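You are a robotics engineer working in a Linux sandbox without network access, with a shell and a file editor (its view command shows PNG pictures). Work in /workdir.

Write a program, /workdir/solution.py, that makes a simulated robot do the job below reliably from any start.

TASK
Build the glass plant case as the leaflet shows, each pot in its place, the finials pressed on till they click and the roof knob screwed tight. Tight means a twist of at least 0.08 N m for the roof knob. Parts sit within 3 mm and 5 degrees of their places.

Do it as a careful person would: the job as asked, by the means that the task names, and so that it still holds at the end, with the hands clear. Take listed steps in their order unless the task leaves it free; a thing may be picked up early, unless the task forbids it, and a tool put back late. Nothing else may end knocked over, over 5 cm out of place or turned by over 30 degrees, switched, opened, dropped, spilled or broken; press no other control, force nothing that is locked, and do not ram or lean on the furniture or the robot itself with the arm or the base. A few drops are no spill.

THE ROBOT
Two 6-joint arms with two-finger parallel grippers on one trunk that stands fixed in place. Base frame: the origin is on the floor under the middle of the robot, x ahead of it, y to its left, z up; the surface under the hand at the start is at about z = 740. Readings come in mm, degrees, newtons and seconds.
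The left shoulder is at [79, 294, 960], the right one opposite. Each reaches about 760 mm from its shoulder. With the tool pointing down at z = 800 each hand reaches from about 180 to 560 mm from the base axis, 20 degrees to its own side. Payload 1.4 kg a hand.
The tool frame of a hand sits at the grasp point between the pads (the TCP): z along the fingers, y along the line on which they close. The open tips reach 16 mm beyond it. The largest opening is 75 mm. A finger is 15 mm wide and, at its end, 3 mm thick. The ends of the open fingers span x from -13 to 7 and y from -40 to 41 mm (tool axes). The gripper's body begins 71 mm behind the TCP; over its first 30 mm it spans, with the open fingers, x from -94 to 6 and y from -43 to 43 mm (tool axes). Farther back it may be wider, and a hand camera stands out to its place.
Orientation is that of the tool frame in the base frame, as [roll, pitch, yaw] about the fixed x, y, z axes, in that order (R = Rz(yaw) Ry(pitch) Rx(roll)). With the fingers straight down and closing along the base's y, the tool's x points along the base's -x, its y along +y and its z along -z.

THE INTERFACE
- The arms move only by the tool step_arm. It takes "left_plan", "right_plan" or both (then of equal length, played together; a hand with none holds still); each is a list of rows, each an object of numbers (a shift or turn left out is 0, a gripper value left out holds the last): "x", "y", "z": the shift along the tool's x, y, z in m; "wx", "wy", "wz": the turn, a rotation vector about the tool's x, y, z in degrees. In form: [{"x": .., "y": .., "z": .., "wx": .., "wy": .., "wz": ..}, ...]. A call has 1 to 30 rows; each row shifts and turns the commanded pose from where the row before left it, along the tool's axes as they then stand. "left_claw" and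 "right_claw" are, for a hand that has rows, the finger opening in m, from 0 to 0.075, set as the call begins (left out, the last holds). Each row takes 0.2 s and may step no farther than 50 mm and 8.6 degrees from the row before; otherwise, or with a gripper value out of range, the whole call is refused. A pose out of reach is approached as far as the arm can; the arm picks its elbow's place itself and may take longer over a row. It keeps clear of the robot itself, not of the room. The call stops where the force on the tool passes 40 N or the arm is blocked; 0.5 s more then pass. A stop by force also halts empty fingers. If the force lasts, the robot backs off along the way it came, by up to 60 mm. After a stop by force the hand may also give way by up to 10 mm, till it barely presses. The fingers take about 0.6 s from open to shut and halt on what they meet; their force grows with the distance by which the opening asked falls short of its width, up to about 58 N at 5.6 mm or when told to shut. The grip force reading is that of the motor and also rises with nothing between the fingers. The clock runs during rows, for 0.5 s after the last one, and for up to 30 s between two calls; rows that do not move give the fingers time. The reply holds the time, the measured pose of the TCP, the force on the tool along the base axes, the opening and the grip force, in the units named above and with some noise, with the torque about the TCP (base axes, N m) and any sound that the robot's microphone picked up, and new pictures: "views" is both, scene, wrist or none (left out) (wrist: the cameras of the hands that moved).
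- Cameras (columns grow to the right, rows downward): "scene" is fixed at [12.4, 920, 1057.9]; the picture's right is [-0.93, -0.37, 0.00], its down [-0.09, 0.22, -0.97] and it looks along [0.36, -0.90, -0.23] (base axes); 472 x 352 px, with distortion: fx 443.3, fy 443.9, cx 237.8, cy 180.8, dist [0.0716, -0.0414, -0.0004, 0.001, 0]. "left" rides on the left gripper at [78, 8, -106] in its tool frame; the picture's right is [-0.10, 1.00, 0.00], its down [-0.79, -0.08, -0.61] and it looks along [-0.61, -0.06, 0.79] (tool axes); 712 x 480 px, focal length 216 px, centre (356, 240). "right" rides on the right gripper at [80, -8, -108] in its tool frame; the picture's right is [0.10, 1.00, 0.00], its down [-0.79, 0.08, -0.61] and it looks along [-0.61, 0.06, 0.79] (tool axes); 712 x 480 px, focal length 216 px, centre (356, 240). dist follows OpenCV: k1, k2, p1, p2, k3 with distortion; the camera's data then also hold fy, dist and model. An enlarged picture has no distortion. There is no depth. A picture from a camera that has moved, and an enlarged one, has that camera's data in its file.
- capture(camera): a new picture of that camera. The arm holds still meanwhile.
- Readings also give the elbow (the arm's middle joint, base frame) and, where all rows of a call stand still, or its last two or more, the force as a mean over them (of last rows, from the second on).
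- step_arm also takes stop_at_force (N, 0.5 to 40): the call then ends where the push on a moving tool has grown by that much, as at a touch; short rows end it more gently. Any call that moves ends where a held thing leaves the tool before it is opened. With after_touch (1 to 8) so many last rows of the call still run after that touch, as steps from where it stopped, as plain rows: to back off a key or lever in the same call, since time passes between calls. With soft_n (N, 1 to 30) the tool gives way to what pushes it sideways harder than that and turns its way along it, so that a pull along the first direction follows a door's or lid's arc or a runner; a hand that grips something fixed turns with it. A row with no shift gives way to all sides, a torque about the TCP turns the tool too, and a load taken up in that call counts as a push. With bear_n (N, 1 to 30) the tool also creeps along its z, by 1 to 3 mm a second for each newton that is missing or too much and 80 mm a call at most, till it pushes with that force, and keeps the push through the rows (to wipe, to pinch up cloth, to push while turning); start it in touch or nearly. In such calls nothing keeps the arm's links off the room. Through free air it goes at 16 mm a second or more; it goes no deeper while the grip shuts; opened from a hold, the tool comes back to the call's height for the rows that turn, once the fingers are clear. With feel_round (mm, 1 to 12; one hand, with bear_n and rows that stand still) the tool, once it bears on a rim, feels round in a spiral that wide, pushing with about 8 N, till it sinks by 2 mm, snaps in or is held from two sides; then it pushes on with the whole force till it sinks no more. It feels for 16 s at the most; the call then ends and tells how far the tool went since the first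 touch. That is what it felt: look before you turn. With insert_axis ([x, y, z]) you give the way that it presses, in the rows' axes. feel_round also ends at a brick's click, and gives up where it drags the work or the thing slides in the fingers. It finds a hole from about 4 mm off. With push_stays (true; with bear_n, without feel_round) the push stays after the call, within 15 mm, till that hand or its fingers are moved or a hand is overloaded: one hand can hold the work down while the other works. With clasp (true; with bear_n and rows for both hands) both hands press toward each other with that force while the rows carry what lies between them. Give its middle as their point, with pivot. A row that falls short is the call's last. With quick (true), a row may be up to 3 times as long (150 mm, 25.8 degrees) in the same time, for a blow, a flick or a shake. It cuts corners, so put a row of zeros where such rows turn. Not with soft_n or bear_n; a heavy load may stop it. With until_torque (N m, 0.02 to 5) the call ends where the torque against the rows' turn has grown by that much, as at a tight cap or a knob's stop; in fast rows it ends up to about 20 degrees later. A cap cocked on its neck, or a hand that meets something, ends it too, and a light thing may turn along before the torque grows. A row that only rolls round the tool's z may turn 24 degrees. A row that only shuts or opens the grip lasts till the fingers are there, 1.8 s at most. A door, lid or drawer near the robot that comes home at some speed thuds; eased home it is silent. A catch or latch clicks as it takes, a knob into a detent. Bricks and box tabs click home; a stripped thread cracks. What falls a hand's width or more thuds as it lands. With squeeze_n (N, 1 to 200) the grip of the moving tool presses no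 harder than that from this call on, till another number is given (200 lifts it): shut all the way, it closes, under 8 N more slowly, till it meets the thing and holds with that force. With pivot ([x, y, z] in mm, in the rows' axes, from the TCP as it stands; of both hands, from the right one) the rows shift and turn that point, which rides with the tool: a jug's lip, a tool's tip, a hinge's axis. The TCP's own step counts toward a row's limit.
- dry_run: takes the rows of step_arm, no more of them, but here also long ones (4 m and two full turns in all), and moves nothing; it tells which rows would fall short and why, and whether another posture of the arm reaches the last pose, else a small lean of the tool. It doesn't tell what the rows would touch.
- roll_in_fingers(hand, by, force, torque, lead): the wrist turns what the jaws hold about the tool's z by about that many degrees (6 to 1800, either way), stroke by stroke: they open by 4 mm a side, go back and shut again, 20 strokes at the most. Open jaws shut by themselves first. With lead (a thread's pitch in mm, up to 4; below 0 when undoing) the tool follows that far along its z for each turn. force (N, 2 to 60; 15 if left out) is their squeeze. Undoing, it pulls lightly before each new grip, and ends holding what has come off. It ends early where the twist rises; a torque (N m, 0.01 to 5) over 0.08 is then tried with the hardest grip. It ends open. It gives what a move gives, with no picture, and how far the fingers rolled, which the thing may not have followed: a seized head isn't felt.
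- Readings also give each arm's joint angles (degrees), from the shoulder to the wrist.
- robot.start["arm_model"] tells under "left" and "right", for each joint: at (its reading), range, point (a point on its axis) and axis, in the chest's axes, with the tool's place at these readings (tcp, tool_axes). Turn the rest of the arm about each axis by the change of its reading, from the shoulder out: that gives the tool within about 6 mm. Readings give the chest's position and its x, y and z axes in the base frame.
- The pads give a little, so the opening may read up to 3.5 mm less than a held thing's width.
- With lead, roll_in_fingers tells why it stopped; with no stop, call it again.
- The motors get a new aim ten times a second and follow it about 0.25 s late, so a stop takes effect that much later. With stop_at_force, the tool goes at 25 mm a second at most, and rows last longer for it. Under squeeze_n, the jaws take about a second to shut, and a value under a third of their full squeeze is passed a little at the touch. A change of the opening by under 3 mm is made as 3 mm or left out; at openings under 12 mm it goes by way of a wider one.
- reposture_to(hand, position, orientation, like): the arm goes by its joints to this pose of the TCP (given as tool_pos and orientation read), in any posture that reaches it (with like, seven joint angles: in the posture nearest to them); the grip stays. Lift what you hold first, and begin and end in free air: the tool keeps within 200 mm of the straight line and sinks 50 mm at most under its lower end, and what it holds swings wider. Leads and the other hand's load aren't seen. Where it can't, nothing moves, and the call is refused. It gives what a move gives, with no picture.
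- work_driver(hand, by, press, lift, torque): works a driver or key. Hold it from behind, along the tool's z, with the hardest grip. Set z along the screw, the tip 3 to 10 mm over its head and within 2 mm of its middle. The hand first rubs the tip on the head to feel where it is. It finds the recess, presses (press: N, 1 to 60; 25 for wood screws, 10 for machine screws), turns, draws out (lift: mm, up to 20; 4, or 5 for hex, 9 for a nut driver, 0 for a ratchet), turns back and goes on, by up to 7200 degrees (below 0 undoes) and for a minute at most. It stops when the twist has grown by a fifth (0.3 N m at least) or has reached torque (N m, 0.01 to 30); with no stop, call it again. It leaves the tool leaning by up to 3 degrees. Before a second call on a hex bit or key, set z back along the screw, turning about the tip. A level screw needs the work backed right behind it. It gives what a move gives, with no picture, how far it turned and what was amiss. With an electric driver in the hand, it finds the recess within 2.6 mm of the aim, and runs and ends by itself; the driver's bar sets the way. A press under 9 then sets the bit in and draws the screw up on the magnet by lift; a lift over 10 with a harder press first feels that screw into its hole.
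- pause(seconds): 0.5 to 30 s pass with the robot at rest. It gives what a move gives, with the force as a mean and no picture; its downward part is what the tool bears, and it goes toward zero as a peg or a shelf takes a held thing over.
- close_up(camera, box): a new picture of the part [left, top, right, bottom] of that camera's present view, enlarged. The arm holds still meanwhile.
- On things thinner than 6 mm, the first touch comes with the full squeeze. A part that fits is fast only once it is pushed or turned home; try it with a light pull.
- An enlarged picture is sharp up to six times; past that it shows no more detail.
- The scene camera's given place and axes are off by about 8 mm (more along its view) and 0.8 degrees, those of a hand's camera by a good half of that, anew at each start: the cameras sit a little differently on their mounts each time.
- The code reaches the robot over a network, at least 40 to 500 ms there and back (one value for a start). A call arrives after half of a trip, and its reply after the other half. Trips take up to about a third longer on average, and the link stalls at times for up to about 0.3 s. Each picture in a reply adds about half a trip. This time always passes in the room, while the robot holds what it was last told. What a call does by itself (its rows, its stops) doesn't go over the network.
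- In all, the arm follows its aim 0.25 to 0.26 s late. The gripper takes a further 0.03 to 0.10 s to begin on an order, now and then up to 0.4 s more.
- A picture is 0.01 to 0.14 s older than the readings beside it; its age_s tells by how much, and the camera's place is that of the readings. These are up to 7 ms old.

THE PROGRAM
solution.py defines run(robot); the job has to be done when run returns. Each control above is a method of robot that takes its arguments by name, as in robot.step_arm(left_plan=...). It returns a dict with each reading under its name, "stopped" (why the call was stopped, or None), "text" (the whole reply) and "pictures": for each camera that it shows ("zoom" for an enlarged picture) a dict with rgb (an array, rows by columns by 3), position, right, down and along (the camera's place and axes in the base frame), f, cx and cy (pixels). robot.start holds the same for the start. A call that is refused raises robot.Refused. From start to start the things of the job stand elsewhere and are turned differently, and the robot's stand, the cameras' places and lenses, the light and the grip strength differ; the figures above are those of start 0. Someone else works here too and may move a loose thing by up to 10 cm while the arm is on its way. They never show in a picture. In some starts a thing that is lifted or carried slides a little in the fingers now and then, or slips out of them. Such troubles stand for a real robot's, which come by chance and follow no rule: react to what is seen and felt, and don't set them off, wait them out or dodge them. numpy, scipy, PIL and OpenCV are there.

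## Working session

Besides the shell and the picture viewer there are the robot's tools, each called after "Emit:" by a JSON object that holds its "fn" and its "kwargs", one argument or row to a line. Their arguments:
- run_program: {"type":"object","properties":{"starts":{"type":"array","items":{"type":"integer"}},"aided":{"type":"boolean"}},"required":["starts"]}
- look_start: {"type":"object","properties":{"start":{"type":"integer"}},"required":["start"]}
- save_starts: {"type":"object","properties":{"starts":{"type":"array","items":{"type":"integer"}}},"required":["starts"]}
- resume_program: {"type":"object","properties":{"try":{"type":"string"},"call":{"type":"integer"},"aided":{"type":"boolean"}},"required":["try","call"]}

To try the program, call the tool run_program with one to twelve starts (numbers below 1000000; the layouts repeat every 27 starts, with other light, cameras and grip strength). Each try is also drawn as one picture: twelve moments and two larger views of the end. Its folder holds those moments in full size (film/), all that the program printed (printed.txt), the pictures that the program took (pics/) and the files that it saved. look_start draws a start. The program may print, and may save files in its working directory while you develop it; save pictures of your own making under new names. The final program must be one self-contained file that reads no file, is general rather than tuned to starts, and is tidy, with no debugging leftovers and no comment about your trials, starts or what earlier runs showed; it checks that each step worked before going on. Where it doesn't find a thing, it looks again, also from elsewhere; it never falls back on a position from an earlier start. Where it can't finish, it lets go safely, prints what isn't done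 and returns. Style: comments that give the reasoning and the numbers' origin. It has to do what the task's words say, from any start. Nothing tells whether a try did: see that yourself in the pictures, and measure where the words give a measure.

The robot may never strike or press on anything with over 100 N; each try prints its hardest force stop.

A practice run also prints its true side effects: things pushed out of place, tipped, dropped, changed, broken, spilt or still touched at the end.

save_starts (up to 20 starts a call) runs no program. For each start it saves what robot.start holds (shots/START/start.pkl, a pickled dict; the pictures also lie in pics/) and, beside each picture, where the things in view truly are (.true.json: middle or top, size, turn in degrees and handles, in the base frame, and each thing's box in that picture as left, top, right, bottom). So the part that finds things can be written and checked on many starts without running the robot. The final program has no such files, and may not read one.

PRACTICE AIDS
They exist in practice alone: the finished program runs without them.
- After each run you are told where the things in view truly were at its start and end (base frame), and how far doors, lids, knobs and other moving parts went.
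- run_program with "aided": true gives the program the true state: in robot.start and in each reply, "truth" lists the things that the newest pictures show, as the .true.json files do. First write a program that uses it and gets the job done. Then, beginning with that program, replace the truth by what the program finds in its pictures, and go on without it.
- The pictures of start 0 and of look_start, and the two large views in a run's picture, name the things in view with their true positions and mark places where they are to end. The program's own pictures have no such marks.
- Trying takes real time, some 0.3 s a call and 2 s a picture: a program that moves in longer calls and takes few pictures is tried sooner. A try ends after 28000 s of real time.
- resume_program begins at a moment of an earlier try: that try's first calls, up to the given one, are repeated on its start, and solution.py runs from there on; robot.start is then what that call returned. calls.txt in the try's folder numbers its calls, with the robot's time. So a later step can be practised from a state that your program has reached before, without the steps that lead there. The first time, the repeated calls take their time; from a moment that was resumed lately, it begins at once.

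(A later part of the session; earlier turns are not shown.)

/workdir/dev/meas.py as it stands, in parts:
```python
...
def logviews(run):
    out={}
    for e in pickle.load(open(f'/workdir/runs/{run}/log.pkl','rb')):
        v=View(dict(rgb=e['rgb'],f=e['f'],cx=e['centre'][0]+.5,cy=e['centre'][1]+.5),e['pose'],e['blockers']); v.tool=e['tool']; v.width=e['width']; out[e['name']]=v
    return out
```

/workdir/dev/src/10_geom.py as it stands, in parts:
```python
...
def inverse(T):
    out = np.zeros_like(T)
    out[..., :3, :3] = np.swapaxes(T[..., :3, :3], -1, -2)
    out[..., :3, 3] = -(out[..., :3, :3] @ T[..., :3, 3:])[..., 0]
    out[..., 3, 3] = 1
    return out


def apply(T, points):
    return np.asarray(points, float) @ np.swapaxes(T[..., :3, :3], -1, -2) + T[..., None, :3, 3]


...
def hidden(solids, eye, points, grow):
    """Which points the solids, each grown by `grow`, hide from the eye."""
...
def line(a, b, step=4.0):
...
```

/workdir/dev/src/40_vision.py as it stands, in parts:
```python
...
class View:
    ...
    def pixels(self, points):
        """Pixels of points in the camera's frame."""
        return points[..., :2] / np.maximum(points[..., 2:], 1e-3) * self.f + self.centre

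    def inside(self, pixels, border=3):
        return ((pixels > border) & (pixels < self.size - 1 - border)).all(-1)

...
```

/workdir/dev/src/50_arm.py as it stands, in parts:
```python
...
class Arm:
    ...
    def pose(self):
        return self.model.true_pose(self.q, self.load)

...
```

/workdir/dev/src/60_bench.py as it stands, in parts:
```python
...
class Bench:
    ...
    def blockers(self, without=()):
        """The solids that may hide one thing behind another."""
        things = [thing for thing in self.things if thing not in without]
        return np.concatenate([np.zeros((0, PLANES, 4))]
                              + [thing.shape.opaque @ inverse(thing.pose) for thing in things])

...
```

```bash
cd /workdir && cat dev/src/42_search.py dev/src/45_calib.py dev/src/50_arm.py
```

```text
CELL = 4.0
TABLE_X, TABLE_Y = np.arange(40, 920, CELL), np.arange(-720, 780, CELL)  # all that an arm can reach


def edge_map(views, z, slack):
    """For each direction and each cell of the table, how near an edge at height z the views show."""
    cells = np.stack(np.meshgrid(TABLE_X, TABLE_Y, [z], indexing="ij"), -1).reshape(-1, 3)
    total = np.full((DIRECTIONS, len(cells)), 0.02, np.float32)  # an unseen cell counts a little
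    weight = np.full(len(cells), 0.1, np.float32)
    for view in views:
        points = apply(inverse(view.pose), cells)
        pixels = view.pixels(points)
        seen = np.flatnonzero(view.inside(pixels) & (points[:, 2] > 20))
        seen = seen[~hidden(view.blockers, view.pose[:3, 3], cells[seen], 0)]
        points, pixels = points[seen], pixels[seen]
        allowed = np.maximum(slack * view.f / norm(points, axis=1), 1.8)
        for k in range(DIRECTIONS):
            along = turn(Z_AXIS, 180 * k / DIRECTIONS)[:3, 0] @ view.pose[:3, :3]
            across = along[:2] * points[:, 2:] - points[:, :2] * along[2]
            total[k, seen] += np.maximum(1 - (view.edge_distance(pixels, across) / allowed) ** 2, 0)
        weight[seen] += 1
    return (total / weight).reshape(DIRECTIONS, len(TABLE_X), len(TABLE_Y))


def likely_places(edges, views, slack, count, yaws):
    """The best few distinct poses on the table for a set of level edges."""
    maps = {z: edge_map(views, TABLE + z, slack) for z in set(edges[:, 2].round())}
    pad = int(norm(edges[:, :2], axis=1).max() / CELL) + 1
    maps = {z: np.pad(m, ((0, 0), (pad, pad), (pad, pad))) for z, m in maps.items()}
    peaks = []
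    for yaw in yaws:
        score = np.zeros((len(TABLE_X), len(TABLE_Y)), np.float32)
        for x, y, z, dx, dy, _ in moved_edges(turn(Z_AXIS, yaw), edges):
            i, j = pad + round(x / CELL), pad + round(y / CELL)
            k = round(np.arctan2(dy, dx) / np.pi * DIRECTIONS) % DIRECTIONS
            score += maps[round(z)][k, i:i + len(TABLE_X), j:j + len(TABLE_Y)]
        score[score < cv2.dilate(score, np.ones((7, 7)))] = 0
        for index in np.argpartition(-score, count, axis=None)[:count]:
            i, j = np.unravel_index(index, score.shape)
            peaks.append((score[i, j], TABLE_X[i], TABLE_Y[j], yaw))
    chosen = []
    for _, x, y, yaw in sorted(peaks, reverse=True):
        if all(np.hypot(x - a, y - b) > 12 or abs(wrapped(2 * (yaw - c))) > 20 for a, b, c in chosen):
            chosen.append((x, y, yaw))
        if len(chosen) == count:
            break
    return [flat_pose(x, y, TABLE, yaw) for x, y, yaw in chosen]


class Calibration:
    """Fits both arms' errors to all that their cameras have seen of things at rest on the table."""

    def __init__(self, models):
        self.models = models
        self.sightings = {hand: [] for hand in models}
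        self.fingers = {hand: [] for hand in models}
        self.resting = {}  # one entry for each time a thing lay still: (x, y, z, yaw)

    @staticmethod
    def whitener(fit, floor):
        """Turns a miss of the fitted pose into units of its doubt."""
        doubt = np.linalg.inv(fit.information + 1e-4 * np.eye(6)) + floor @ floor.T
        return np.linalg.inv(np.linalg.cholesky(doubt))

    def add_fingers(self, hand, view, fit):
        floor = np.diag([0.1, 0.1, 0.1, 0.1, 0.1, 0.1])
        self.fingers[hand].append((inverse(view.pose) @ fit.pose, self.whitener(fit, floor)))

    def add_sighting(self, hand, q, load, view, fit, rest, z):
        # The model leaves about half a millimetre and 0.15 degrees unexplained at the tool.
        tool = self.models[hand].true_pose(q, load)
        floor = doubt_about(fit.pose, tool, [0.5, 0.5, 0.5, 0.15, 0.15, 0.15])
        self.resting.setdefault(rest, np.array([*fit.pose[:2, 3], z, yaw_of(fit.pose)]))
        self.sightings[hand].append((q, load, inverse(view.pose) @ fit.pose,
                                     self.whitener(fit, floor), rest))

    def misses(self, hand, errors, places, rests):
        model = self.models[hand]
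        model.errors = errors
        out = [errors / model.SPREAD]
        for seen, whitener in self.fingers[hand]:
            out.append(whitener @ to_vector(model.mount() @ seen))
        if self.sightings[hand]:
            q, load, seen, whiteners, rest = zip(*self.sightings[hand])
            lying = flat_pose(*places[[rests.index(r) for r in rest]].T)
            found = model.true_pose(np.array(q), np.array(load)) @ model.mount() @ np.array(seen)
            miss = (np.array(whiteners) @ to_vector(inverse(found) @ lying)[..., None])[..., 0]
            # A sighting that disagrees with the rest (a false fit, a thing that moved) fades out.
            out.append((miss / (1 + (miss ** 2).sum(1, keepdims=True) / 25) ** 0.35).ravel())
        return np.concatenate(out)

    def solve(self):
        hands, rests = list(self.models), list(self.resting)
        places = np.reshape([self.resting[r] for r in rests], (-1, 4))
        size = len(ArmModel.SPREAD)

        def misses(x):
            places[:, [0, 1, 3]] = x[2 * size:].reshape(-1, 3)
            return np.concatenate([self.misses(hand, x[i * size:(i + 1) * size], places, rests)
                                   for i, hand in enumerate(hands)])

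        start = np.concatenate([self.models[hand].errors for hand in hands]
                               + [places[:, [0, 1, 3]].ravel()])
        result = least_squares(misses, start, x_scale="jac", ftol=1e-3, max_nfev=12)
        misses(result.x)
        self.resting = dict(zip(rests, places))


# ---------------------------------------------------------------------------------------------
# Moving and looking with one arm
# ---------------------------------------------------------------------------------------------

def camera_pose(picture):
    T = shift(*picture["position"])
    axes = np.array([picture["right"], picture["down"], picture["along"]]).T
    T[:3, :3] = Rotation.from_matrix(axes).as_matrix()
    return T


class Arm:
    """Poses given to and by this class are true poses; joint angles are readings."""

    def __init__(self, robot, hand):
        self.robot, self.hand = robot, hand
        self.side = 1 if hand == "left" else -1
        self.kin = Kinematics(robot.start["arm_model"][hand], np.array(robot.start["chest position"]))
        self.note(robot.start)
        mount = inverse(self.kin.forward(self.q)) @ camera_pose(robot.start["pictures"][hand])
        self.model = ArmModel(self.kin, mount)
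        self.aim = self.kin.forward(self.q)  # the commanded pose, in the readings' terms
        self.load = 0.0
        self.parked = False

    def note(self, reply):
        read = shift(*reply[self.hand + "_tool_pos"])
        read[:3, :3] = Rotation.from_euler("xyz", reply[self.hand + "_orientation"], degrees=True).as_matrix()
        self.q = self.kin.joints_for(read)
        self.width = reply[self.hand + "_width"]
        self.force = np.array(reply[self.hand + "_ft_force"])
        self.reply = reply

    @property
    def pose(self):
        return self.model.true_pose(self.q, self.load)

    def joints_for(self, T):
        return self.model.joints_for(T, self.load)

    def play(self, rows, opening=None, **options):
        """Sends rows of (shift in mm, turn in degrees). Says whether the robot stopped them."""
        keys = ("x", "y", "z", "wx", "wy", "wz")
        plan = [dict(zip(keys, map(float, np.multiply(row, [1e-3] * 3 + [1] * 3)))) for row in rows]
        if opening is not None:
            options[self.hand + "_claw"] = float(np.clip(opening, 0, 75)) / 1000
        for first in range(0, len(plan), 30):
            self.note(self.robot.step_arm(**{self.hand + "_plan": plan[first:first + 30]}, **options))
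            if self.reply["stopped"]:
                self.aim = self.kin.forward(self.q)
                return True
        self.aim = functools.reduce(np.matmul, from_vector(rows), self.aim)
        return False

    def follow(self, postures, stride=40.0, **options):
        """Passes through these postures, at up to `stride` mm a row, easing in and out."""
        corners = np.vstack([self.kin.joints_for(self.aim), postures])
        fine = np.vstack([np.linspace(a, b, 12, endpoint=False) for a, b in zip(corners, corners[1:])]
                         + [corners[-1:]])
        poses = self.kin.forward(fine)
        distance, angle = gap(poses[:-1], poses[1:])
        way = np.r_[0, np.cumsum(np.maximum(distance, 5.5 * angle))] / stride
        count = int(np.ceil(way[-1] + 1.0)) if way[-1] > 0.3 else 1
        speeds = np.minimum(np.minimum(np.arange(count), np.arange(count)[::-1]) / 2 + 0.5, 1)
        marks = np.r_[0, np.cumsum(speeds)] / speeds.sum() * way[-1]
        poses = self.kin.forward(np.transpose([np.interp(marks, way, joint) for joint in fine.T]))
        return self.play([*to_vector(inverse(poses[:-1]) @ poses[1:]), np.zeros(6)], **options)

    @property
    def aimed(self):
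        """Where the tool would be if nothing held it back."""
        return self.model.true_pose(self.kin.joints_for(self.aim), self.load)

    def slide(self, goal, stride=25.0, **options):
        """Moves the command straight to the goal."""
        parts = np.linspace(0, 1, 2 + int(gap(self.aimed, goal)[0] / 12))[1:]
        return self.follow(self.joints_for(between(self.aimed, goal, parts)), stride, **options)

    def settle(self, goal, point=(0, 0, 0), within=0.6):
        """Brings a point of the tool frame to where it is at the goal. The joints stick and then
        slip by about a millimetre, so each correction takes only part of the miss."""
        for _ in range(5):
            miss = place_of(goal, point) - place_of(self.pose, point)
            if norm(miss * [1, 1, 0.6]) < within:
                break
            self.slide(shift(*(0.7 * miss)) @ self.aimed)

    def set_fingers(self, opening, **options):
        self.play([np.zeros(6)], opening, **options)

    def view(self, point=None, radius=0.0, blockers=()):
        """A new picture: whole, or enlarged to `radius` mm round a point."""
        if point is None:
            picture = self.robot.capture(camera=self.hand)["pictures"][self.hand]
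        else:
            whole = self.robot.start["pictures"][self.hand]
            size = np.array(whole["rgb"].shape[1::-1], float)
            seen = place_of(inverse(self.pose @ self.model.mount()), point)
            depth = max(seen[2], 30)
            half = size / 2 * np.clip(2 * radius * whole["f"] / depth / size[1], 1 / 6, 1)
            middle = np.clip(seen[:2] / depth * whole["f"] + size / 2, half, size - half)
            corners = [float(c) for c in (*(middle - half), *(middle + half))]
            picture = self.robot.close_up(camera=self.hand, box=corners)["pictures"]["zoom"]
        self.q = self.kin.joints_for(camera_pose(picture) @ inverse(self.model.given_mount))
        own = hand_solids(self.width) @ inverse(self.pose)
        return View(picture, self.pose @ self.model.mount(), [*own, *blockers])
```

```bash
cd /workdir && cat dev/src/60_bench.py dev/src/65_survey.py dev/xcommon.py dev/x3.py
```

```text
# ---------------------------------------------------------------------------------------------
# What stands on the table, and how the arms get about without touching it
# ---------------------------------------------------------------------------------------------

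class Trouble(Exception):
    """A step did not work out."""


class Thing:
    """A part or a holder. Its pose is kept relative to `base`: a holder, the plinth or an arm."""

    def __init__(self, name, shape, pose, base=None):
        self.name, self.shape = name, shape
        self.put(pose, base)

    def put(self, pose, base=None):
        self.base = base
        self.local = inverse(base.pose) @ pose if base else pose

    @property
    def pose(self):
        return self.base.pose @ self.local if self.base else self.local

    @property
    def middle(self):
        return place_of(self.pose, self.shape.middle)


def pointing(point, heading=0.0, tilt=0.0, side=0.0, back=0.0):
    """The tool, `back` mm short of a point: upright with its camera behind it as seen along the
    heading, then with its tips swung ahead by `tilt` and to the left by `side`."""
    return (shift(*point) @ turn(Z_AXIS, heading) @ turn(Y_AXIS, np.negative(tilt)) @ turn(X_AXIS, side)
            @ turn(Y_AXIS, 180) @ shift(z=np.negative(back)))


def combinations(*choices):
    return np.array(list(itertools.product(*choices)), float).T


class Bench:
    # The table, and the platform that carries the arms.
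    FIXED = [box(0, 2000, -2000, 2000, 0, TABLE), box(-300, 176, -420, 420, 780, 850),
             block(55, 55, 850, 1010, 68, 300), block(55, 55, 850, 1010, 68, -300)]

    def __init__(self, robot):
        self.arms = [Arm(robot, "left"), Arm(robot, "right")]
        self.things = []
        self.unseen = []  # room that is kept out of until it has been looked at

    def carried(self, arm):
        return next((thing for thing in self.things if thing.base is arm), None)

    def solids(self, without=()):
        things = [thing for thing in self.things if thing not in without]
        return np.concatenate([np.array(self.FIXED + self.unseen)]
                              + [thing.shape.solids @ inverse(thing.pose) for thing in things])

    def blockers(self, without=()):
        """The solids that may hide one thing behind another."""
        things = [thing for thing in self.things if thing not in without]
        return np.concatenate([np.zeros((0, PLANES, 4))]
                              + [thing.shape.opaque @ inverse(thing.pose) for thing in things])

    def clearance(self, arm, q, width, solids, load=None):
        """For each posture, the least room between these solids and the hand, the forearm and a
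        load (points in the tool frame), or between the hand and its own upper arm."""
        q = np.reshape(q, (-1, 6))
        spheres = hand_spheres(round(width), tuple(arm.model.given_mount[:3, 3]))
        if load is not None:
            spheres = np.vstack([spheres, np.c_[load, np.zeros(len(load))]])
        centres = apply(arm.model.true_pose(q), spheres[:, :3])
        links = arm.kin.links(q)
        shoulder, elbow, fourth = (place_of(links[j], arm.kin.points[j])[:, None] for j in (1, 2, 3))
        forearm = fourth + np.linspace(0, 0.7, 4)[:, None] * (elbow - fourth)
        along = np.clip(((centres - shoulder) * unit(elbow - shoulder)).sum(-1, keepdims=True), 0, 264)
        own = norm(centres - shoulder - along * unit(elbow - shoulder), axis=-1) - 42
        room = np.minimum(depth_outside(solids, centres), own) - spheres[:, 3]
        return np.minimum(room.min(1), depth_outside(solids, forearm).min(1) - 42)

    def route(self, arm, goal):
        """Postures that lead to the goal with room to spare, or None."""
        held = self.carried(arm)
        solids = self.solids([held])
        load = apply(held.local, held.shape.hull) if held else None
        ends = self.clearance(arm, [arm.q, goal], arm.width, solids, load)

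        def lifted(q, degrees):
            # Leaning the shoulder back raises the wrist at any reach; the hand keeps its pitch.
            return np.clip(q + degrees * np.array([0, -1, 0, 1, 0, 0]), *(arm.kin.limits + [3, -3]).T)

        ways = [[lifted(arm.q, a), lifted(goal, b)] for a, b in itertools.product(range(0, 45, 6), repeat=2)]
        rng = np.random.default_rng(0)
        for first, last in ways[:]:
            # Turning the hand while it is drawn in gets it round things that it can't pass over.
            part, drawn = rng.uniform(0, 1, 6), rng.uniform(0, 25) * np.array([0, -1, 1, 0, 0, 0])
            ways.append([first, lifted(first + part * (last - first) + drawn, 0), last])
        ways = [np.array([arm.q, *way, goal]) for way in ways]
        weights = np.array([7, 7, 6, 4, 4, 2.5])  # about how many mm the hand moves per degree
        best, best_spare = None, -np.inf
        for way in sorted(ways, key=lambda way: norm(np.diff(way, axis=0) * weights, axis=1).sum()):
            marks = np.r_[0, np.cumsum(norm(np.diff(way, axis=0) * weights, axis=1))]
            at = np.linspace(0, marks[-1], 2 + int(marks[-1] / 20))
            q = np.transpose([np.interp(at, marks, joint) for joint in way.T])
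            # A moving arm cuts corners by a centimetre, so the room must grow away from the ends.
            wanted = np.minimum(np.minimum(ends[0] + 0.06 * at, ends[1] + 0.06 * at[::-1]), 16) - 1
            spare = (self.clearance(arm, q, arm.width, solids, load) - wanted).min()
            if spare >= 0:
                return way[1:]
            if spare > best_spare:
                best, best_spare = way[1:], spare
        return best if best_spare > -6 else None

    def park(self, arm):
        """Out to its own side, where the other arm never comes."""
        self.go(arm, arm.joints_for(pointing((225, 510 * arm.side, 1010), 50 * arm.side)))
        arm.parked = True

    def go(self, arm, q):
        way = self.route(arm, q)
        if way is None:
            raise Trouble("no free way for the %s arm" % arm.hand)
        arm.parked = False
        if arm.follow(way, 32 if self.carried(arm) else 45):
            raise Trouble("the %s arm was stopped: %s" % (arm.hand, arm.reply["stopped"]))
        arm.aim = arm.kin.forward(arm.q)

    def travel(self, arm, T):
        for other in self.arms:
            if other is not arm and not other.parked:
                self.park(other)
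        self.go(arm, arm.joints_for(T))

    def viewpoints(self, arm, point, distance):
        """Tool poses that the arm can take with a point about this far off in the clear part of
        its camera's view, with a cost for each."""
        heading = np.degrees(np.arctan2(*(point[:2] - arm.kin.base)[::-1]))
        turned, tilt, side, back = combinations(range(-90, 91, 30), range(-15, 61, 15), (-25, 0, 25),
                                                np.array([1, 1.35, 1.8]) * (distance - 120))
        # The point is put 20 degrees off the fingers' line, where they hide least.
        tools = (pointing(point, heading, tilt, side) @ turn(Z_AXIS, -turned)
                 @ shift(0.36 * (back + 108) - 80, 0, -back))
        q = arm.joints_for(tools)
        keep = np.flatnonzero(arm.kin.slack(q) > 4)
        keep = keep[self.clearance(arm, q[keep], arm.width, self.solids([self.carried(arm)])) > 20]
        eyes = place_of(tools[keep], arm.model.given_mount[:3, 3]) - point
        slant = np.degrees(np.arccos(unit(eyes)[:, 2]))
        return tools[keep], norm(eyes, axis=1) / distance + (slant / 60) ** 2


# ---------------------------------------------------------------------------------------------
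# Finding the things
# ---------------------------------------------------------------------------------------------

def rings(*sizes):
    """Level rectangles (half x, half y, z) as sparse edges for the coarse search."""
    return np.vstack([rectangle(*size, step=14) for size in sizes])


PLINTH_TOP = rings((98, 73, 24), (71.2, 46.1, 24))


def levelled(T, z=TABLE):
    return flat_pose(T[0, 3], T[1, 3], z, yaw_of(T))


class Survey(Bench):
    def __init__(self, robot):
        super().__init__(robot)
        self.calibration = Calibration({arm.hand: arm.model for arm in self.arms})
        self.plinth = None

    def sight_fingers(self, arm):
        """The fingers are a known shape at a known place in the tool frame: they tell how the
        camera truly sits."""
        for opening in (25, 75):
            arm.set_fingers(opening)
            picture = arm.robot.close_up(camera=arm.hand, box=[236, 160, 476, 322])["pictures"]["zoom"]
            view = View(picture, arm.model.mount())
            doubt = doubt_about(np.eye(4), view.pose, ArmModel.SPREAD[ArmModel.MOUNT])
            fit = fit_pose(finger_shape(arm.width), np.eye(4), doubt, [view])
            if fit.good():
                self.calibration.add_fingers(arm.hand, view, fit)
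        self.calibration.solve()

    def first_sight(self, arm):
        """Finds the plinth while the arm's readings may still be 6 degrees off."""
        for y, tilt in ((40, 12), (130, 25), (-60, 12), (220, 15), (-30, 30)):
            self.travel(arm, pointing((310, y + 30 * arm.side, 990), -25 * arm.side, tilt))
            view = arm.view()
            guesses = likely_places(PLINTH_TOP, [view], 9, 20, range(0, 180, 5))
            fits = [fit_pose(PLINTH, T, self.doubt(arm, T, 4, 6), [view]) for T in guesses]
            for fit in sorted(fits, key=lambda fit: -fit.share):
                if not fit.good(0.6, 200):
                    continue
                # The top frame has nearly the same outline, only lower.
                T = levelled(fit.pose)
                if fit.share > fit_pose(FRAME, T, self.doubt(arm, T, 8, 6), [view]).share:
                    return view, fit
        raise Trouble("the plinth was not found")

    @staticmethod
    def doubt(arm, T, slid, unsure=1.0):
        """How a thing on the table may be off: slid by so many mm, and seen through an arm whose
        pose is good to about `unsure` mm and 0.4 times as many degrees."""
        upright = shift(*T[:3, 3])
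        return np.hstack([doubt_about(T, upright, [slid, slid, 0, 0, 0, 0.7 * slid]),
                          doubt_about(T, arm.pose, unsure * np.array([1, 1, 1, 0.4, 0.4, 0.4]))])

    def calibrate(self, arm):
        """Looks at the plinth from postures as unlike as may be, and fits the arm's errors."""
        self.sight_fingers(arm)
        view, fit = self.first_sight(arm)
        if self.plinth is None:
            self.plinth = Thing("plinth", PLINTH, levelled(fit.pose))
            self.things.append(self.plinth)
        elif abs(wrapped(yaw_of(fit.pose) - yaw_of(self.plinth.pose))) > 90:
            fit.pose = fit.pose @ turn(Z_AXIS, 180)
            flip = np.diag([-1, -1, 1, -1, -1, 1])
            fit.information = flip @ fit.information @ flip
        used = []
        for unsure in (3, 2, 1.5, 1, 1, 0):
            if fit.good(0.55, 100):
                self.calibration.add_sighting(arm.hand, arm.q, 0, view, fit, "plinth", TABLE)
                self.calibration.solve()
                self.plinth.put(flat_pose(*self.calibration.resting["plinth"]))
            used.append(arm.q)
            if not unsure:
                break
            tools, cost = self.viewpoints(arm, self.plinth.middle, 290)
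            unlike = norm((arm.joints_for(tools)[:, None] - used) * [1, 1, 1, 1, 1.5, 0.6], axis=2).min(1)
            self.travel(arm, tools[np.argmax(unlike / 40 - cost)])
            view = arm.view(self.plinth.middle, 125)
            fit = fit_pose(PLINTH, self.plinth.pose, self.doubt(arm, self.plinth.pose, 1, unsure), [view])

import pickle,time,os
np.set_printoptions(precision=2,suppress=True,linewidth=200)
DOWN=turn(Y_AXIS,180)
def tool(p,yaw=0,tilt=0,side=0): return shift(*p)@turn(Z_AXIS,yaw)@turn(Y_AXIS,-tilt)@turn(X_AXIS,side)@DOWN
G=flat_pose(328.9,-8.73,740,-92.02)@inverse(flat_pose(337,0,740,-90))
LOG=[]
def snap(arm,name,p=None,r=0):
    v=arm.view(p,r); LOG.append(dict(name=name,rgb=v.rgb,f=v.f,centre=v.centre,pose=v.pose,blockers=v.blockers,tool=arm.pose,width=arm.width)); return v
def go(arm,T,**k):
    q=arm.joints_for(T); assert arm.kin.slack(q)>0,(q,T[:3,3]); return arm.follow([q],**k)
def run(robot):
    try: main(robot)
    finally: pickle.dump(LOG,open('log.pkl','wb'))
def main(robot):
    t=time.time()
    b=Survey(robot); b.unseen=[box(0,2000,-2000,2000,0,900),box(600,2000,-2000,2000,0,1100)]
    add=b.calibration.add_sighting
    def add2(hand,q,load,view,fit,rest,z):
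        print(hand,np.round(q),round(fit.share,2),fit.count,to_vector(inverse(b.plinth.pose)@fit.pose),round(time.time()-t)); add(hand,q,load,view,fit,rest,z)
    b.calibration.add_sighting=add2
    poses={1:[(300,90,1000,-25,0),(370,90,1000,-25,30),(300,330,1000,0,0),(400,330,1010,0,30),(290,480,1000,20,10),(380,470,1010,0,30)],-1:[(300,-100,1000,25,0),(370,-120,1000,15,30),(300,-330,1000,0,0),(400,-290,1010,0,30),(290,-480,1000,-10,10),(380,-470,1010,0,30)]}
    for arm in b.arms:
        b.calibrate(arm); print(arm.model.errors[:6],arm.model.errors[-6:],len(b.calibration.fingers[arm.hand]))
        arm.set_fingers(0)
        for i,p in enumerate(poses[arm.side]):
            b.travel(arm,pointing(p[:3],p[3],p[4]))
            pic=robot.close_up(camera=arm.hand,box=[166,4,546,260])['pictures']['zoom']
            arm.q=arm.kin.joints_for(camera_pose(pic)@inverse(arm.model.given_mount))
            LOG.append(dict(name=f'{arm.hand[0]}{i}',rgb=pic['rgb'],f=pic['f'],centre=np.array([pic['cx'],pic['cy']])-.5,q=arm.q,hand=arm.hand,width=arm.width))
        arm.set_fingers(75)
    for e in LOG:
        m=b.arms[e['hand']=='right'].model; e['tool']=m.true_pose(e['q']); e['pose']=e['tool']@m.mount(); e['blockers']=hand_solids(e['width'])@inverse(e['tool'])
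    pickle.dump(dict(errors=[a.model.errors for a in b.arms],plinth=b.plinth.pose,start={k:v for k,v in robot.start.items()}),open('cal.pkl','wb'))
    print(b.plinth.pose[:2,3],yaw_of(b.plinth.pose),time.time()-t)
```

View /workdir/start0/pics/000_scene.png

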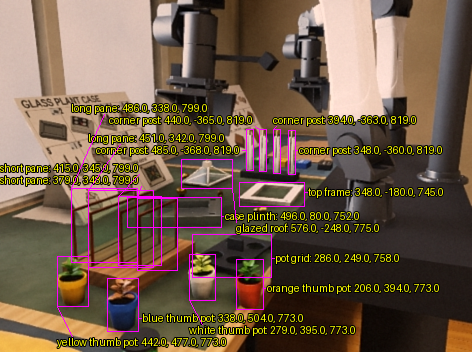

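```bash
cd /workdir && ls runs runs/011*/ pics | head -120; cat dev/lib.py dev/meas.py dev/showlog.py dev/mont.py dev/layouts.py dev/build.py
```

```text
pics:
m.png
m1.png
m2.png
s3

runs:
003_start6
004_start4
005_start6
006_start3
007_start3
007_start30
008_start3
009_start3
010_start3
011_start12
011_start3

runs/011_start12/:
cal.pkl
calls.txt
film
film.png
log.pkl
pics
printed.txt
solution.py

runs/011_start3/:
calls.txt
film
film.png
log.pkl
pics
printed.txt
solution.py
import os,glob
os.environ.setdefault('OMP_NUM_THREADS','1'); os.environ.setdefault('OPENBLAS_NUM_THREADS','1')
import pickle,sys,time
sys.path.insert(0,'/workdir/dev')
for f in sorted(glob.glob('/workdir/dev/src/[0-8]*.py')): exec(compile(open(f).read(),f,'exec'))
from mont import mont
np.set_printoptions(precision=2,suppress=True,linewidth=200)
from lib import *
def camT(p):
    C=shift(*p['position']); C[:3,:3]=Rotation.from_matrix(np.array([p['right'],p['down'],p['along']]).T).as_matrix(); return C
def readT(r,h):
    T=shift(*r[h+'_tool_pos']); T[:3,:3]=Rotation.from_euler('xyz',r[h+'_orientation'],degrees=True).as_matrix(); return T
def draw(view,items,scale=1):
    img=cv2.resize(view.rgb[:,:,::-1],None,fx=scale,fy=scale,interpolation=cv2.INTER_CUBIC)
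    for shape,T in items:
        E=visible_edges(shape,T,view)
        if not len(E): continue
        px,n,_=edge_slopes(view,T,E); o,f=view.edge_offsets(px,n,2)
        for (u,v),ok in zip((px+.5)*scale-.5,f&(abs(o)<1.1)): cv2.circle(img,(int(round(u*8)),int(round(v*8))),8,(255,0,255) if ok else (255,255,0),-1,cv2.LINE_AA,3)
    return img
def shape_ba(model,sh,free,obs,reaches=(8,5,3,2,2),sig=(2,2,2,.4,.4,.4),psig=3):
    """obs: list of [views,T,(doubt)] ; each has own 6-dof pose with prior"""
    sh=dict(sh); n=len(free); T0=[o[1].copy() for o in obs]
    for reach in reaches:
        S=model(**sh); H=np.eye(n+6*len(obs))*1e-9; g=np.zeros(len(H)); allm=[]
        H[:n,:n]+=np.eye(n)/psig**2
        Sp=[model(**{**sh,k:sh[k]+0.01}) for k in free]
        for j,o in enumerate(obs):
            T=o[1]; sl=slice(n+6*j,n+6*j+6)
            P=np.diag(1/np.array(o[2] if len(o)>2 else sig,float)**2); H[sl,sl]+=P; g[sl]+=P@to_vector(inverse(T0[j])@T)
            for v in o[0]:
                eye=place_of(inverse(T),v.pose[:3,3]); A=S.edges_from(eye); E=visible_edges(S,T,v)
                if not len(E): continue
                idx=np.array([np.argmin(abs(A-e).sum(1)) for e in E])
                px,nr,slope=edge_slopes(v,T,E); off,f=v.edge_offsets(px,nr,reach)
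                J=np.zeros((len(E),len(H))); J[:,sl]=slope
                for k,S2 in enumerate(Sp):
                    A2=S2.edges_from(eye)
                    if len(A2)==len(A): J[:,k]=(slope[:,:3]*(A2[idx,:3]-E[:,:3])).sum(1)/0.01
                w=f/(1+(off/(0.3*reach))**2); H+=J.T@(J*w[:,None]); g+=J.T@(w*-off); allm+=list(abs(off[f]))
        d=-np.linalg.solve(H,g)
        for k,x in zip(free,d): sh[k]+=x
        for j,o in enumerate(obs): o[1]=o[1]@from_vector(d[n+6*j:n+6*j+6])
    sd=np.sqrt(np.diag(np.linalg.inv(H)))
    print('med',round(np.median(allm),2),len(allm),' '.join(f'{k}={sh[k]:.2f}({s:.2f})' for k,s in zip(free,sd)))
    return sh
def logviews(run):
    out={}
    for e in pickle.load(open(f'/workdir/runs/{run}/log.pkl','rb')):
        v=View(dict(rgb=e['rgb'],f=e['f'],cx=e['centre'][0]+.5,cy=e['centre'][1]+.5),e['pose'],e['blockers']); v.tool=e['tool']; v.width=e['width']; out[e['name']]=v
    return out
import sys; sys.path.insert(0,'/workdir/dev')
import cv2,pickle
from mont import mont
L=pickle.load(open(f'/workdir/runs/{sys.argv[1]}/log.pkl','rb'))
print([e['name'] for e in L])
mont([e['rgb'][:,:,::-1] for e in L if len(sys.argv)<5 or any(k in e['name'] for k in sys.argv[4:])],'/workdir/pics/m.png',int(sys.argv[2]),float(sys.argv[3]))
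import sys,cv2,numpy as np
def mont(files,out,cols=3,scale=1.0):
    ims=[cv2.imread(f) if isinstance(f,str) else f for f in files]
    h=max(i.shape[0] for i in ims); w=max(i.shape[1] for i in ims)
    ims=[cv2.copyMakeBorder(i,0,h-i.shape[0],0,w-i.shape[1],cv2.BORDER_CONSTANT) for i in ims]
    for i,f in zip(ims,files):
        if isinstance(f,str): cv2.putText(i,f.split('/')[-1][:-4],(3,14),0,0.5,(0,255,255),1)
    while len(ims)%cols: ims.append(np.zeros_like(ims[0]))
    m=np.vstack([np.hstack(ims[i:i+cols]) for i in range(0,len(ims),cols)])
    if scale!=1: m=cv2.resize(m,None,fx=scale,fy=scale,interpolation=cv2.INTER_AREA if scale<1 else cv2.INTER_CUBIC)
    cv2.imwrite(out,m)
if __name__=='__main__':
    mont(sys.argv[4:],sys.argv[1],int(sys.argv[2]),float(sys.argv[3]))
import json,glob,numpy as np
def truth(s):
    out={}
    for f in sorted(glob.glob(f'/workdir/shots/{s}/pics/*.true.json')):
        d=json.load(open(f)); d=d if isinstance(d,list) else d.get('things',d)
        for t in d:
            key=(t['name'],tuple(np.round(t['centre'])))
            out[key]=t
    return list(out.values())
if __name__=='__main__':
    for s in range(27):
        T=truth(s); g=lambda n:[t for t in T if n in t['name']]
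        f=lambda t:'%d,%d'%tuple(t['centre'][:2])
        ft=lambda t:f(t)+'/%d'%t['yaw']
        po=sorted(g('post'),key=lambda t:t['centre'][0]); pa=sorted(g('pane'),key=lambda t:t['centre'][0])
        print(s,'PL',*map(ft,g('plinth')),'GR',*map(ft,g('grid')),'FR',*map(ft,g('frame')),'RF',*map(ft,g('roof')),'PO',f(po[0]),ft(po[-1]),'PA',f(pa[0]),ft(pa[-1]),'pots',*map(f,g('thumb')))
"""python3 dev/build.py [extra files...] : concatenates dev/src/[0-8]*.py and the extras into solution.py"""
import glob,sys
files=sorted(glob.glob('/workdir/dev/src/[0-8]*.py'))+sys.argv[1:]
open('/workdir/solution.py','w').write(''.join(open(f).read() for f in files))
compile(open('/workdir/solution.py').read(),'solution.py','exec')
```

```bash
cd /workdir && python3 dev/showlog.py 011_start12 3 0.8 && python3 dev/layouts.py
```

```text
['l0', 'l1', 'l2', 'l3', 'l4', 'l5', 'r0', 'r1', 'r2', 'r3', 'r4', 'r5']
0 PL 496,80/24 GR 286,249/-98 FR 348,-180/-87 RF 576,-248/85 PO 348,-360 485,-368/-93 PA 379,348 486,338/-95 pots 206,394 338,504 442,477 279,395
1 PL 476,82/-86 GR 374,292/84 FR 372,-128/-90 RF 568,-125/88 PO 438,-280 565,-333/-113 PA 491,303 594,335/-73 pots 317,131 462,464 280,257 355,420
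2 PL 437,200/-90 GR 346,400/-54 FR 373,-6/-179 RF 561,-19/-116 PO 559,-174 696,-192/-97 PA 510,401 614,429/-75 pots 488,594 360,608 306,146 347,537
3 PL 337,0/-90 GR 256,202/117 FR 266,-230/-94 RF 432,-225/-90 PO 454,-349 589,-377/-102 PA 401,241 509,230/-96 pots 266,353 333,416 218,415 439,394
4 PL 537,69/-41 GR 377,344/21 FR 324,-92/-94 RF 523,-139/2 PO 456,-308 593,-318/-94 PA 531,361 638,350/-96 pots 645,505 361,463 324,181 429,549
5 PL 475,198/-102 GR 326,422/-81 FR 351,-11/173 RF 532,-17/-90 PO 372,-199 487,-276/-124 PA 520,424 627,439/-82 pots 294,140 420,555 432,439 523,571
6 PL 567,74/175 GR 310,321/-73 FR 371,-56/-90 RF 535,-118/-12 PO 394,-325 528,-291/-76 PA 433,413 541,409/-92 pots 352,145 418,161 455,579 348,533
7 PL 514,91/154 GR 388,336/29 FR 385,-169/-93 RF 604,-119/1 PO 347,-317 483,-340/-100 PA 541,363 649,363/-90 pots 434,455 281,501 332,192 381,521
8 PL 446,-45/29 GR 229,85/-54 FR 274,-323/-83 RF 455,-270/163 PO 355,-482 493,-475/-87 PA 405,191 513,180/-96 pots 403,363 244,250 333,304 236,392
9 PL 511,55/102 GR 400,341/89 FR 495,-184/-9 RF 680,-30/101 PO 505,-331 642,-320/-86 PA 505,274 610,299/-77 pots 340,114 559,530 374,491 695,307
10 PL 351,90/172 GR 360,279/89 FR 314,-139/-98 RF 489,-174/116 PO 426,-336 564,-334/-89 PA 470,327 576,305/-102 pots 262,314 393,440 312,505 271,390
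11 PL 296,63/-63 GR 210,346/103 FR 338,-184/106 RF 516,-20/70 PO 474,-234 610,-259/-100 PA 404,293 512,293/-90 pots 326,366 428,447 354,477 256,478
12 PL 518,95/-36 GR 531,540/105 FR 542,-143/93 RF 755,-252/-38 PO 451,-349 580,-299/-69 PA 577,349 681,318/-107 pots 349,275 426,321 421,390 372,498
13 PL 456,112/-1 GR 372,305/-82 FR 388,-132/-90 RF 538,-127/77 PO 396,-285 534,-272/-84 PA 550,295 658,294/-90 pots 300,425 496,382 311,116 576,514
14 PL 445,94/-96 GR 340,297/-90 FR 380,-145/-89 RF 383,-408/-8 PO 508,-305 646,-307/-91 PA 490,334 597,323/-96 pots 424,439 410,542 514,515 428,313
15 PL 422,-113/-96 GR 367,92/169 FR 379,-340/-95 RF 554,-313/94 PO 468,-485 606,-485/-90 PA 491,141 598,154/-83 pots 379,247 411,385 432,306 710,173
16 PL 365,-16/-89 GR 243,233/50 FR 271,-243/-90 RF 526,-112/87 PO 276,-426 410,-393/-76 PA 363,202 471,193/-95 pots 466,451 337,400 421,382 212,429
17 PL 360,42/-101 GR 264,245/-87 FR 345,-227/-91 RF 539,-137/91 PO 465,-279 603,-272/-87 PA 446,328 553,318/-95 pots 221,121 584,462 380,324 290,390
18 PL 450,93/-1 GR 309,262/-172 FR 324,-104/-98 RF 485,-154/-79 PO 322,-319 459,-336/-97 PA 433,301 541,291/-95 pots 295,124 292,365 355,475 527,491
19 PL 376,65/69 GR 325,307/54 FR 313,-223/-106 RF 499,-189/-87 PO 484,-322 622,-321/-90 PA 451,295 559,295/-90 pots 484,446 392,434 578,50 203,398
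20 PL 357,-69/-168 GR 273,131/-89 FR 252,-272/-92 RF 474,-257/11 PO 385,-392 519,-425/-104 PA 374,222 482,219/-92 pots 190,199 295,290 540,81 382,428
21 PL 516,116/-174 GR 329,233/-83 FR 387,-145/94 RF 580,-73/-140 PO 522,-321 650,-269/-68 PA 506,335 614,341/-87 pots 305,455 443,417 429,303 680,407
22 PL 378,136/-93 GR 548,156/173 FR 350,-122/-91 RF 561,-48/-113 PO 433,-303 570,-294/-86 PA 441,345 549,345/-90 pots 534,476 255,208 355,491 626,388
23 PL 464,-33/110 GR 218,67/108 FR 283,-303/-96 RF 432,-275/-90 PO 401,-394 539,-400/-92 PA 392,227 500,226/-90 pots 260,333 285,413 560,301 329,141
24 PL 406,56/-59 GR 276,268/-5 FR 350,-201/-6 RF 577,-198/129 PO 363,-341 497,-372/-103 PA 403,328 511,331/-88 pots 311,481 268,378 469,498 683,224
25 PL 387,150/-90 GR 300,430/-115 FR 314,-75/-1 RF 514,-57/122 PO 396,-203 534,-204/-91 PA 443,391 551,393/-89 pots 267,109 349,574 465,584 553,163
26 PL 506,123/-107 GR 326,381/-101 FR 375,-103/-89 RF 560,-70/-165 PO 495,-191 632,-185/-87 PA 447,349 552,374/-77 pots 326,217 520,526 372,517 751,390
```

View /workdir/pics/m.png

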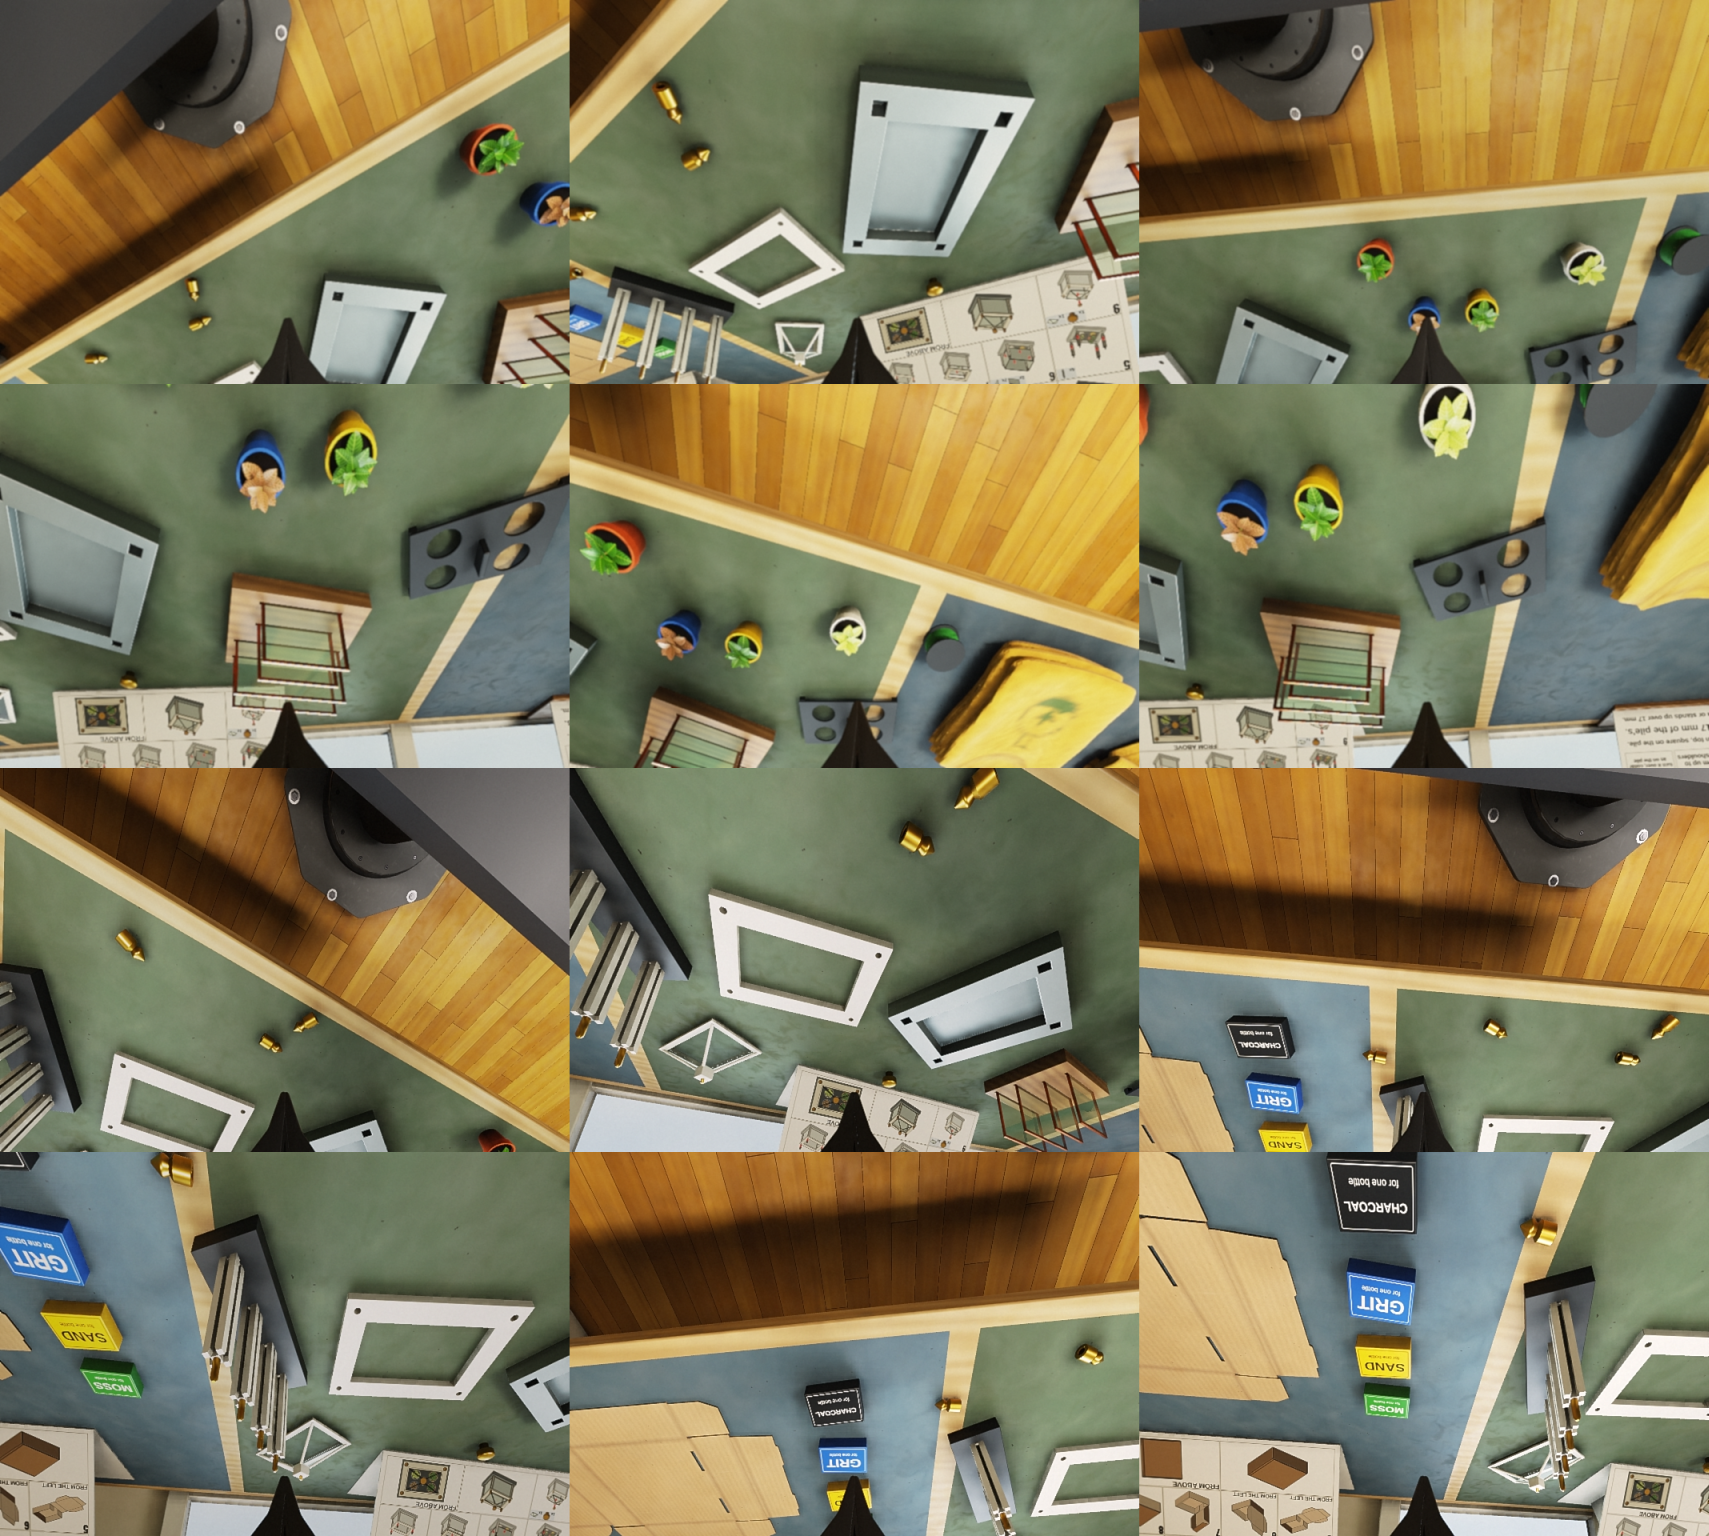

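```bash
cd /workdir && cat > dev/ortho.py <<'EOF'
from meas import *
def ortho(views,z=740,res=1.5,x0=100,x1=1050,y0=-700,y1=750):
    xs=np.arange(x1,x0,-res); ys=np.arange(y1,y0,-res)
    P=np.stack(np.meshgrid(xs,ys,[z],indexing='ij'),-1).reshape(-1,3)
    out=np.zeros((len(P),3),np.uint8); best=np.full(len(P),1e9)
    for v in views:
        c=apply(inverse(v.pose),P); px=v.pixels(c); ok=v.inside(px)&(c[:,2]>20)
        d=norm(P-v.pose[:3,3],axis=1); cost=d*d/(v.pose[2,3]-z)
        i=np.flatnonzero(ok&(cost<best)); i=i[~hidden(v.blockers[:8],v.pose[:3,3],P[i],1)] if len(v.blockers) else i
        out[i]=v.rgb[px[i,1].round().astype(int),px[i,0].round().astype(int)]; best[i]=cost[i]
    img=np.ascontiguousarray(out.reshape(len(xs),len(ys),3)[:,:,::-1])
    for x in range(200,x1,100): cv2.putText(img,str(x),(0,int((x1-x)/res)),0,.4,(0,255,255),1); cv2.line(img,(25,int((x1-x)/res)),(40,int((x1-x)/res)),(0,255,255))
    for y in range(-600,y1,200): cv2.putText(img,'|%d'%y,(int((y1-y)/res),img.shape[0]-5),0,.4,(0,255,255),1)
    return img
if __name__=='__main__':
    V=logviews(sys.argv[1]); cv2.imwrite('/workdir/pics/m.png',ortho(list(V.values())))
EOF
cd dev && time python3 ortho.py 011_start12
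```

```text
real	0m2.375s
user	0m1.444s
sys	0m0.858s
```

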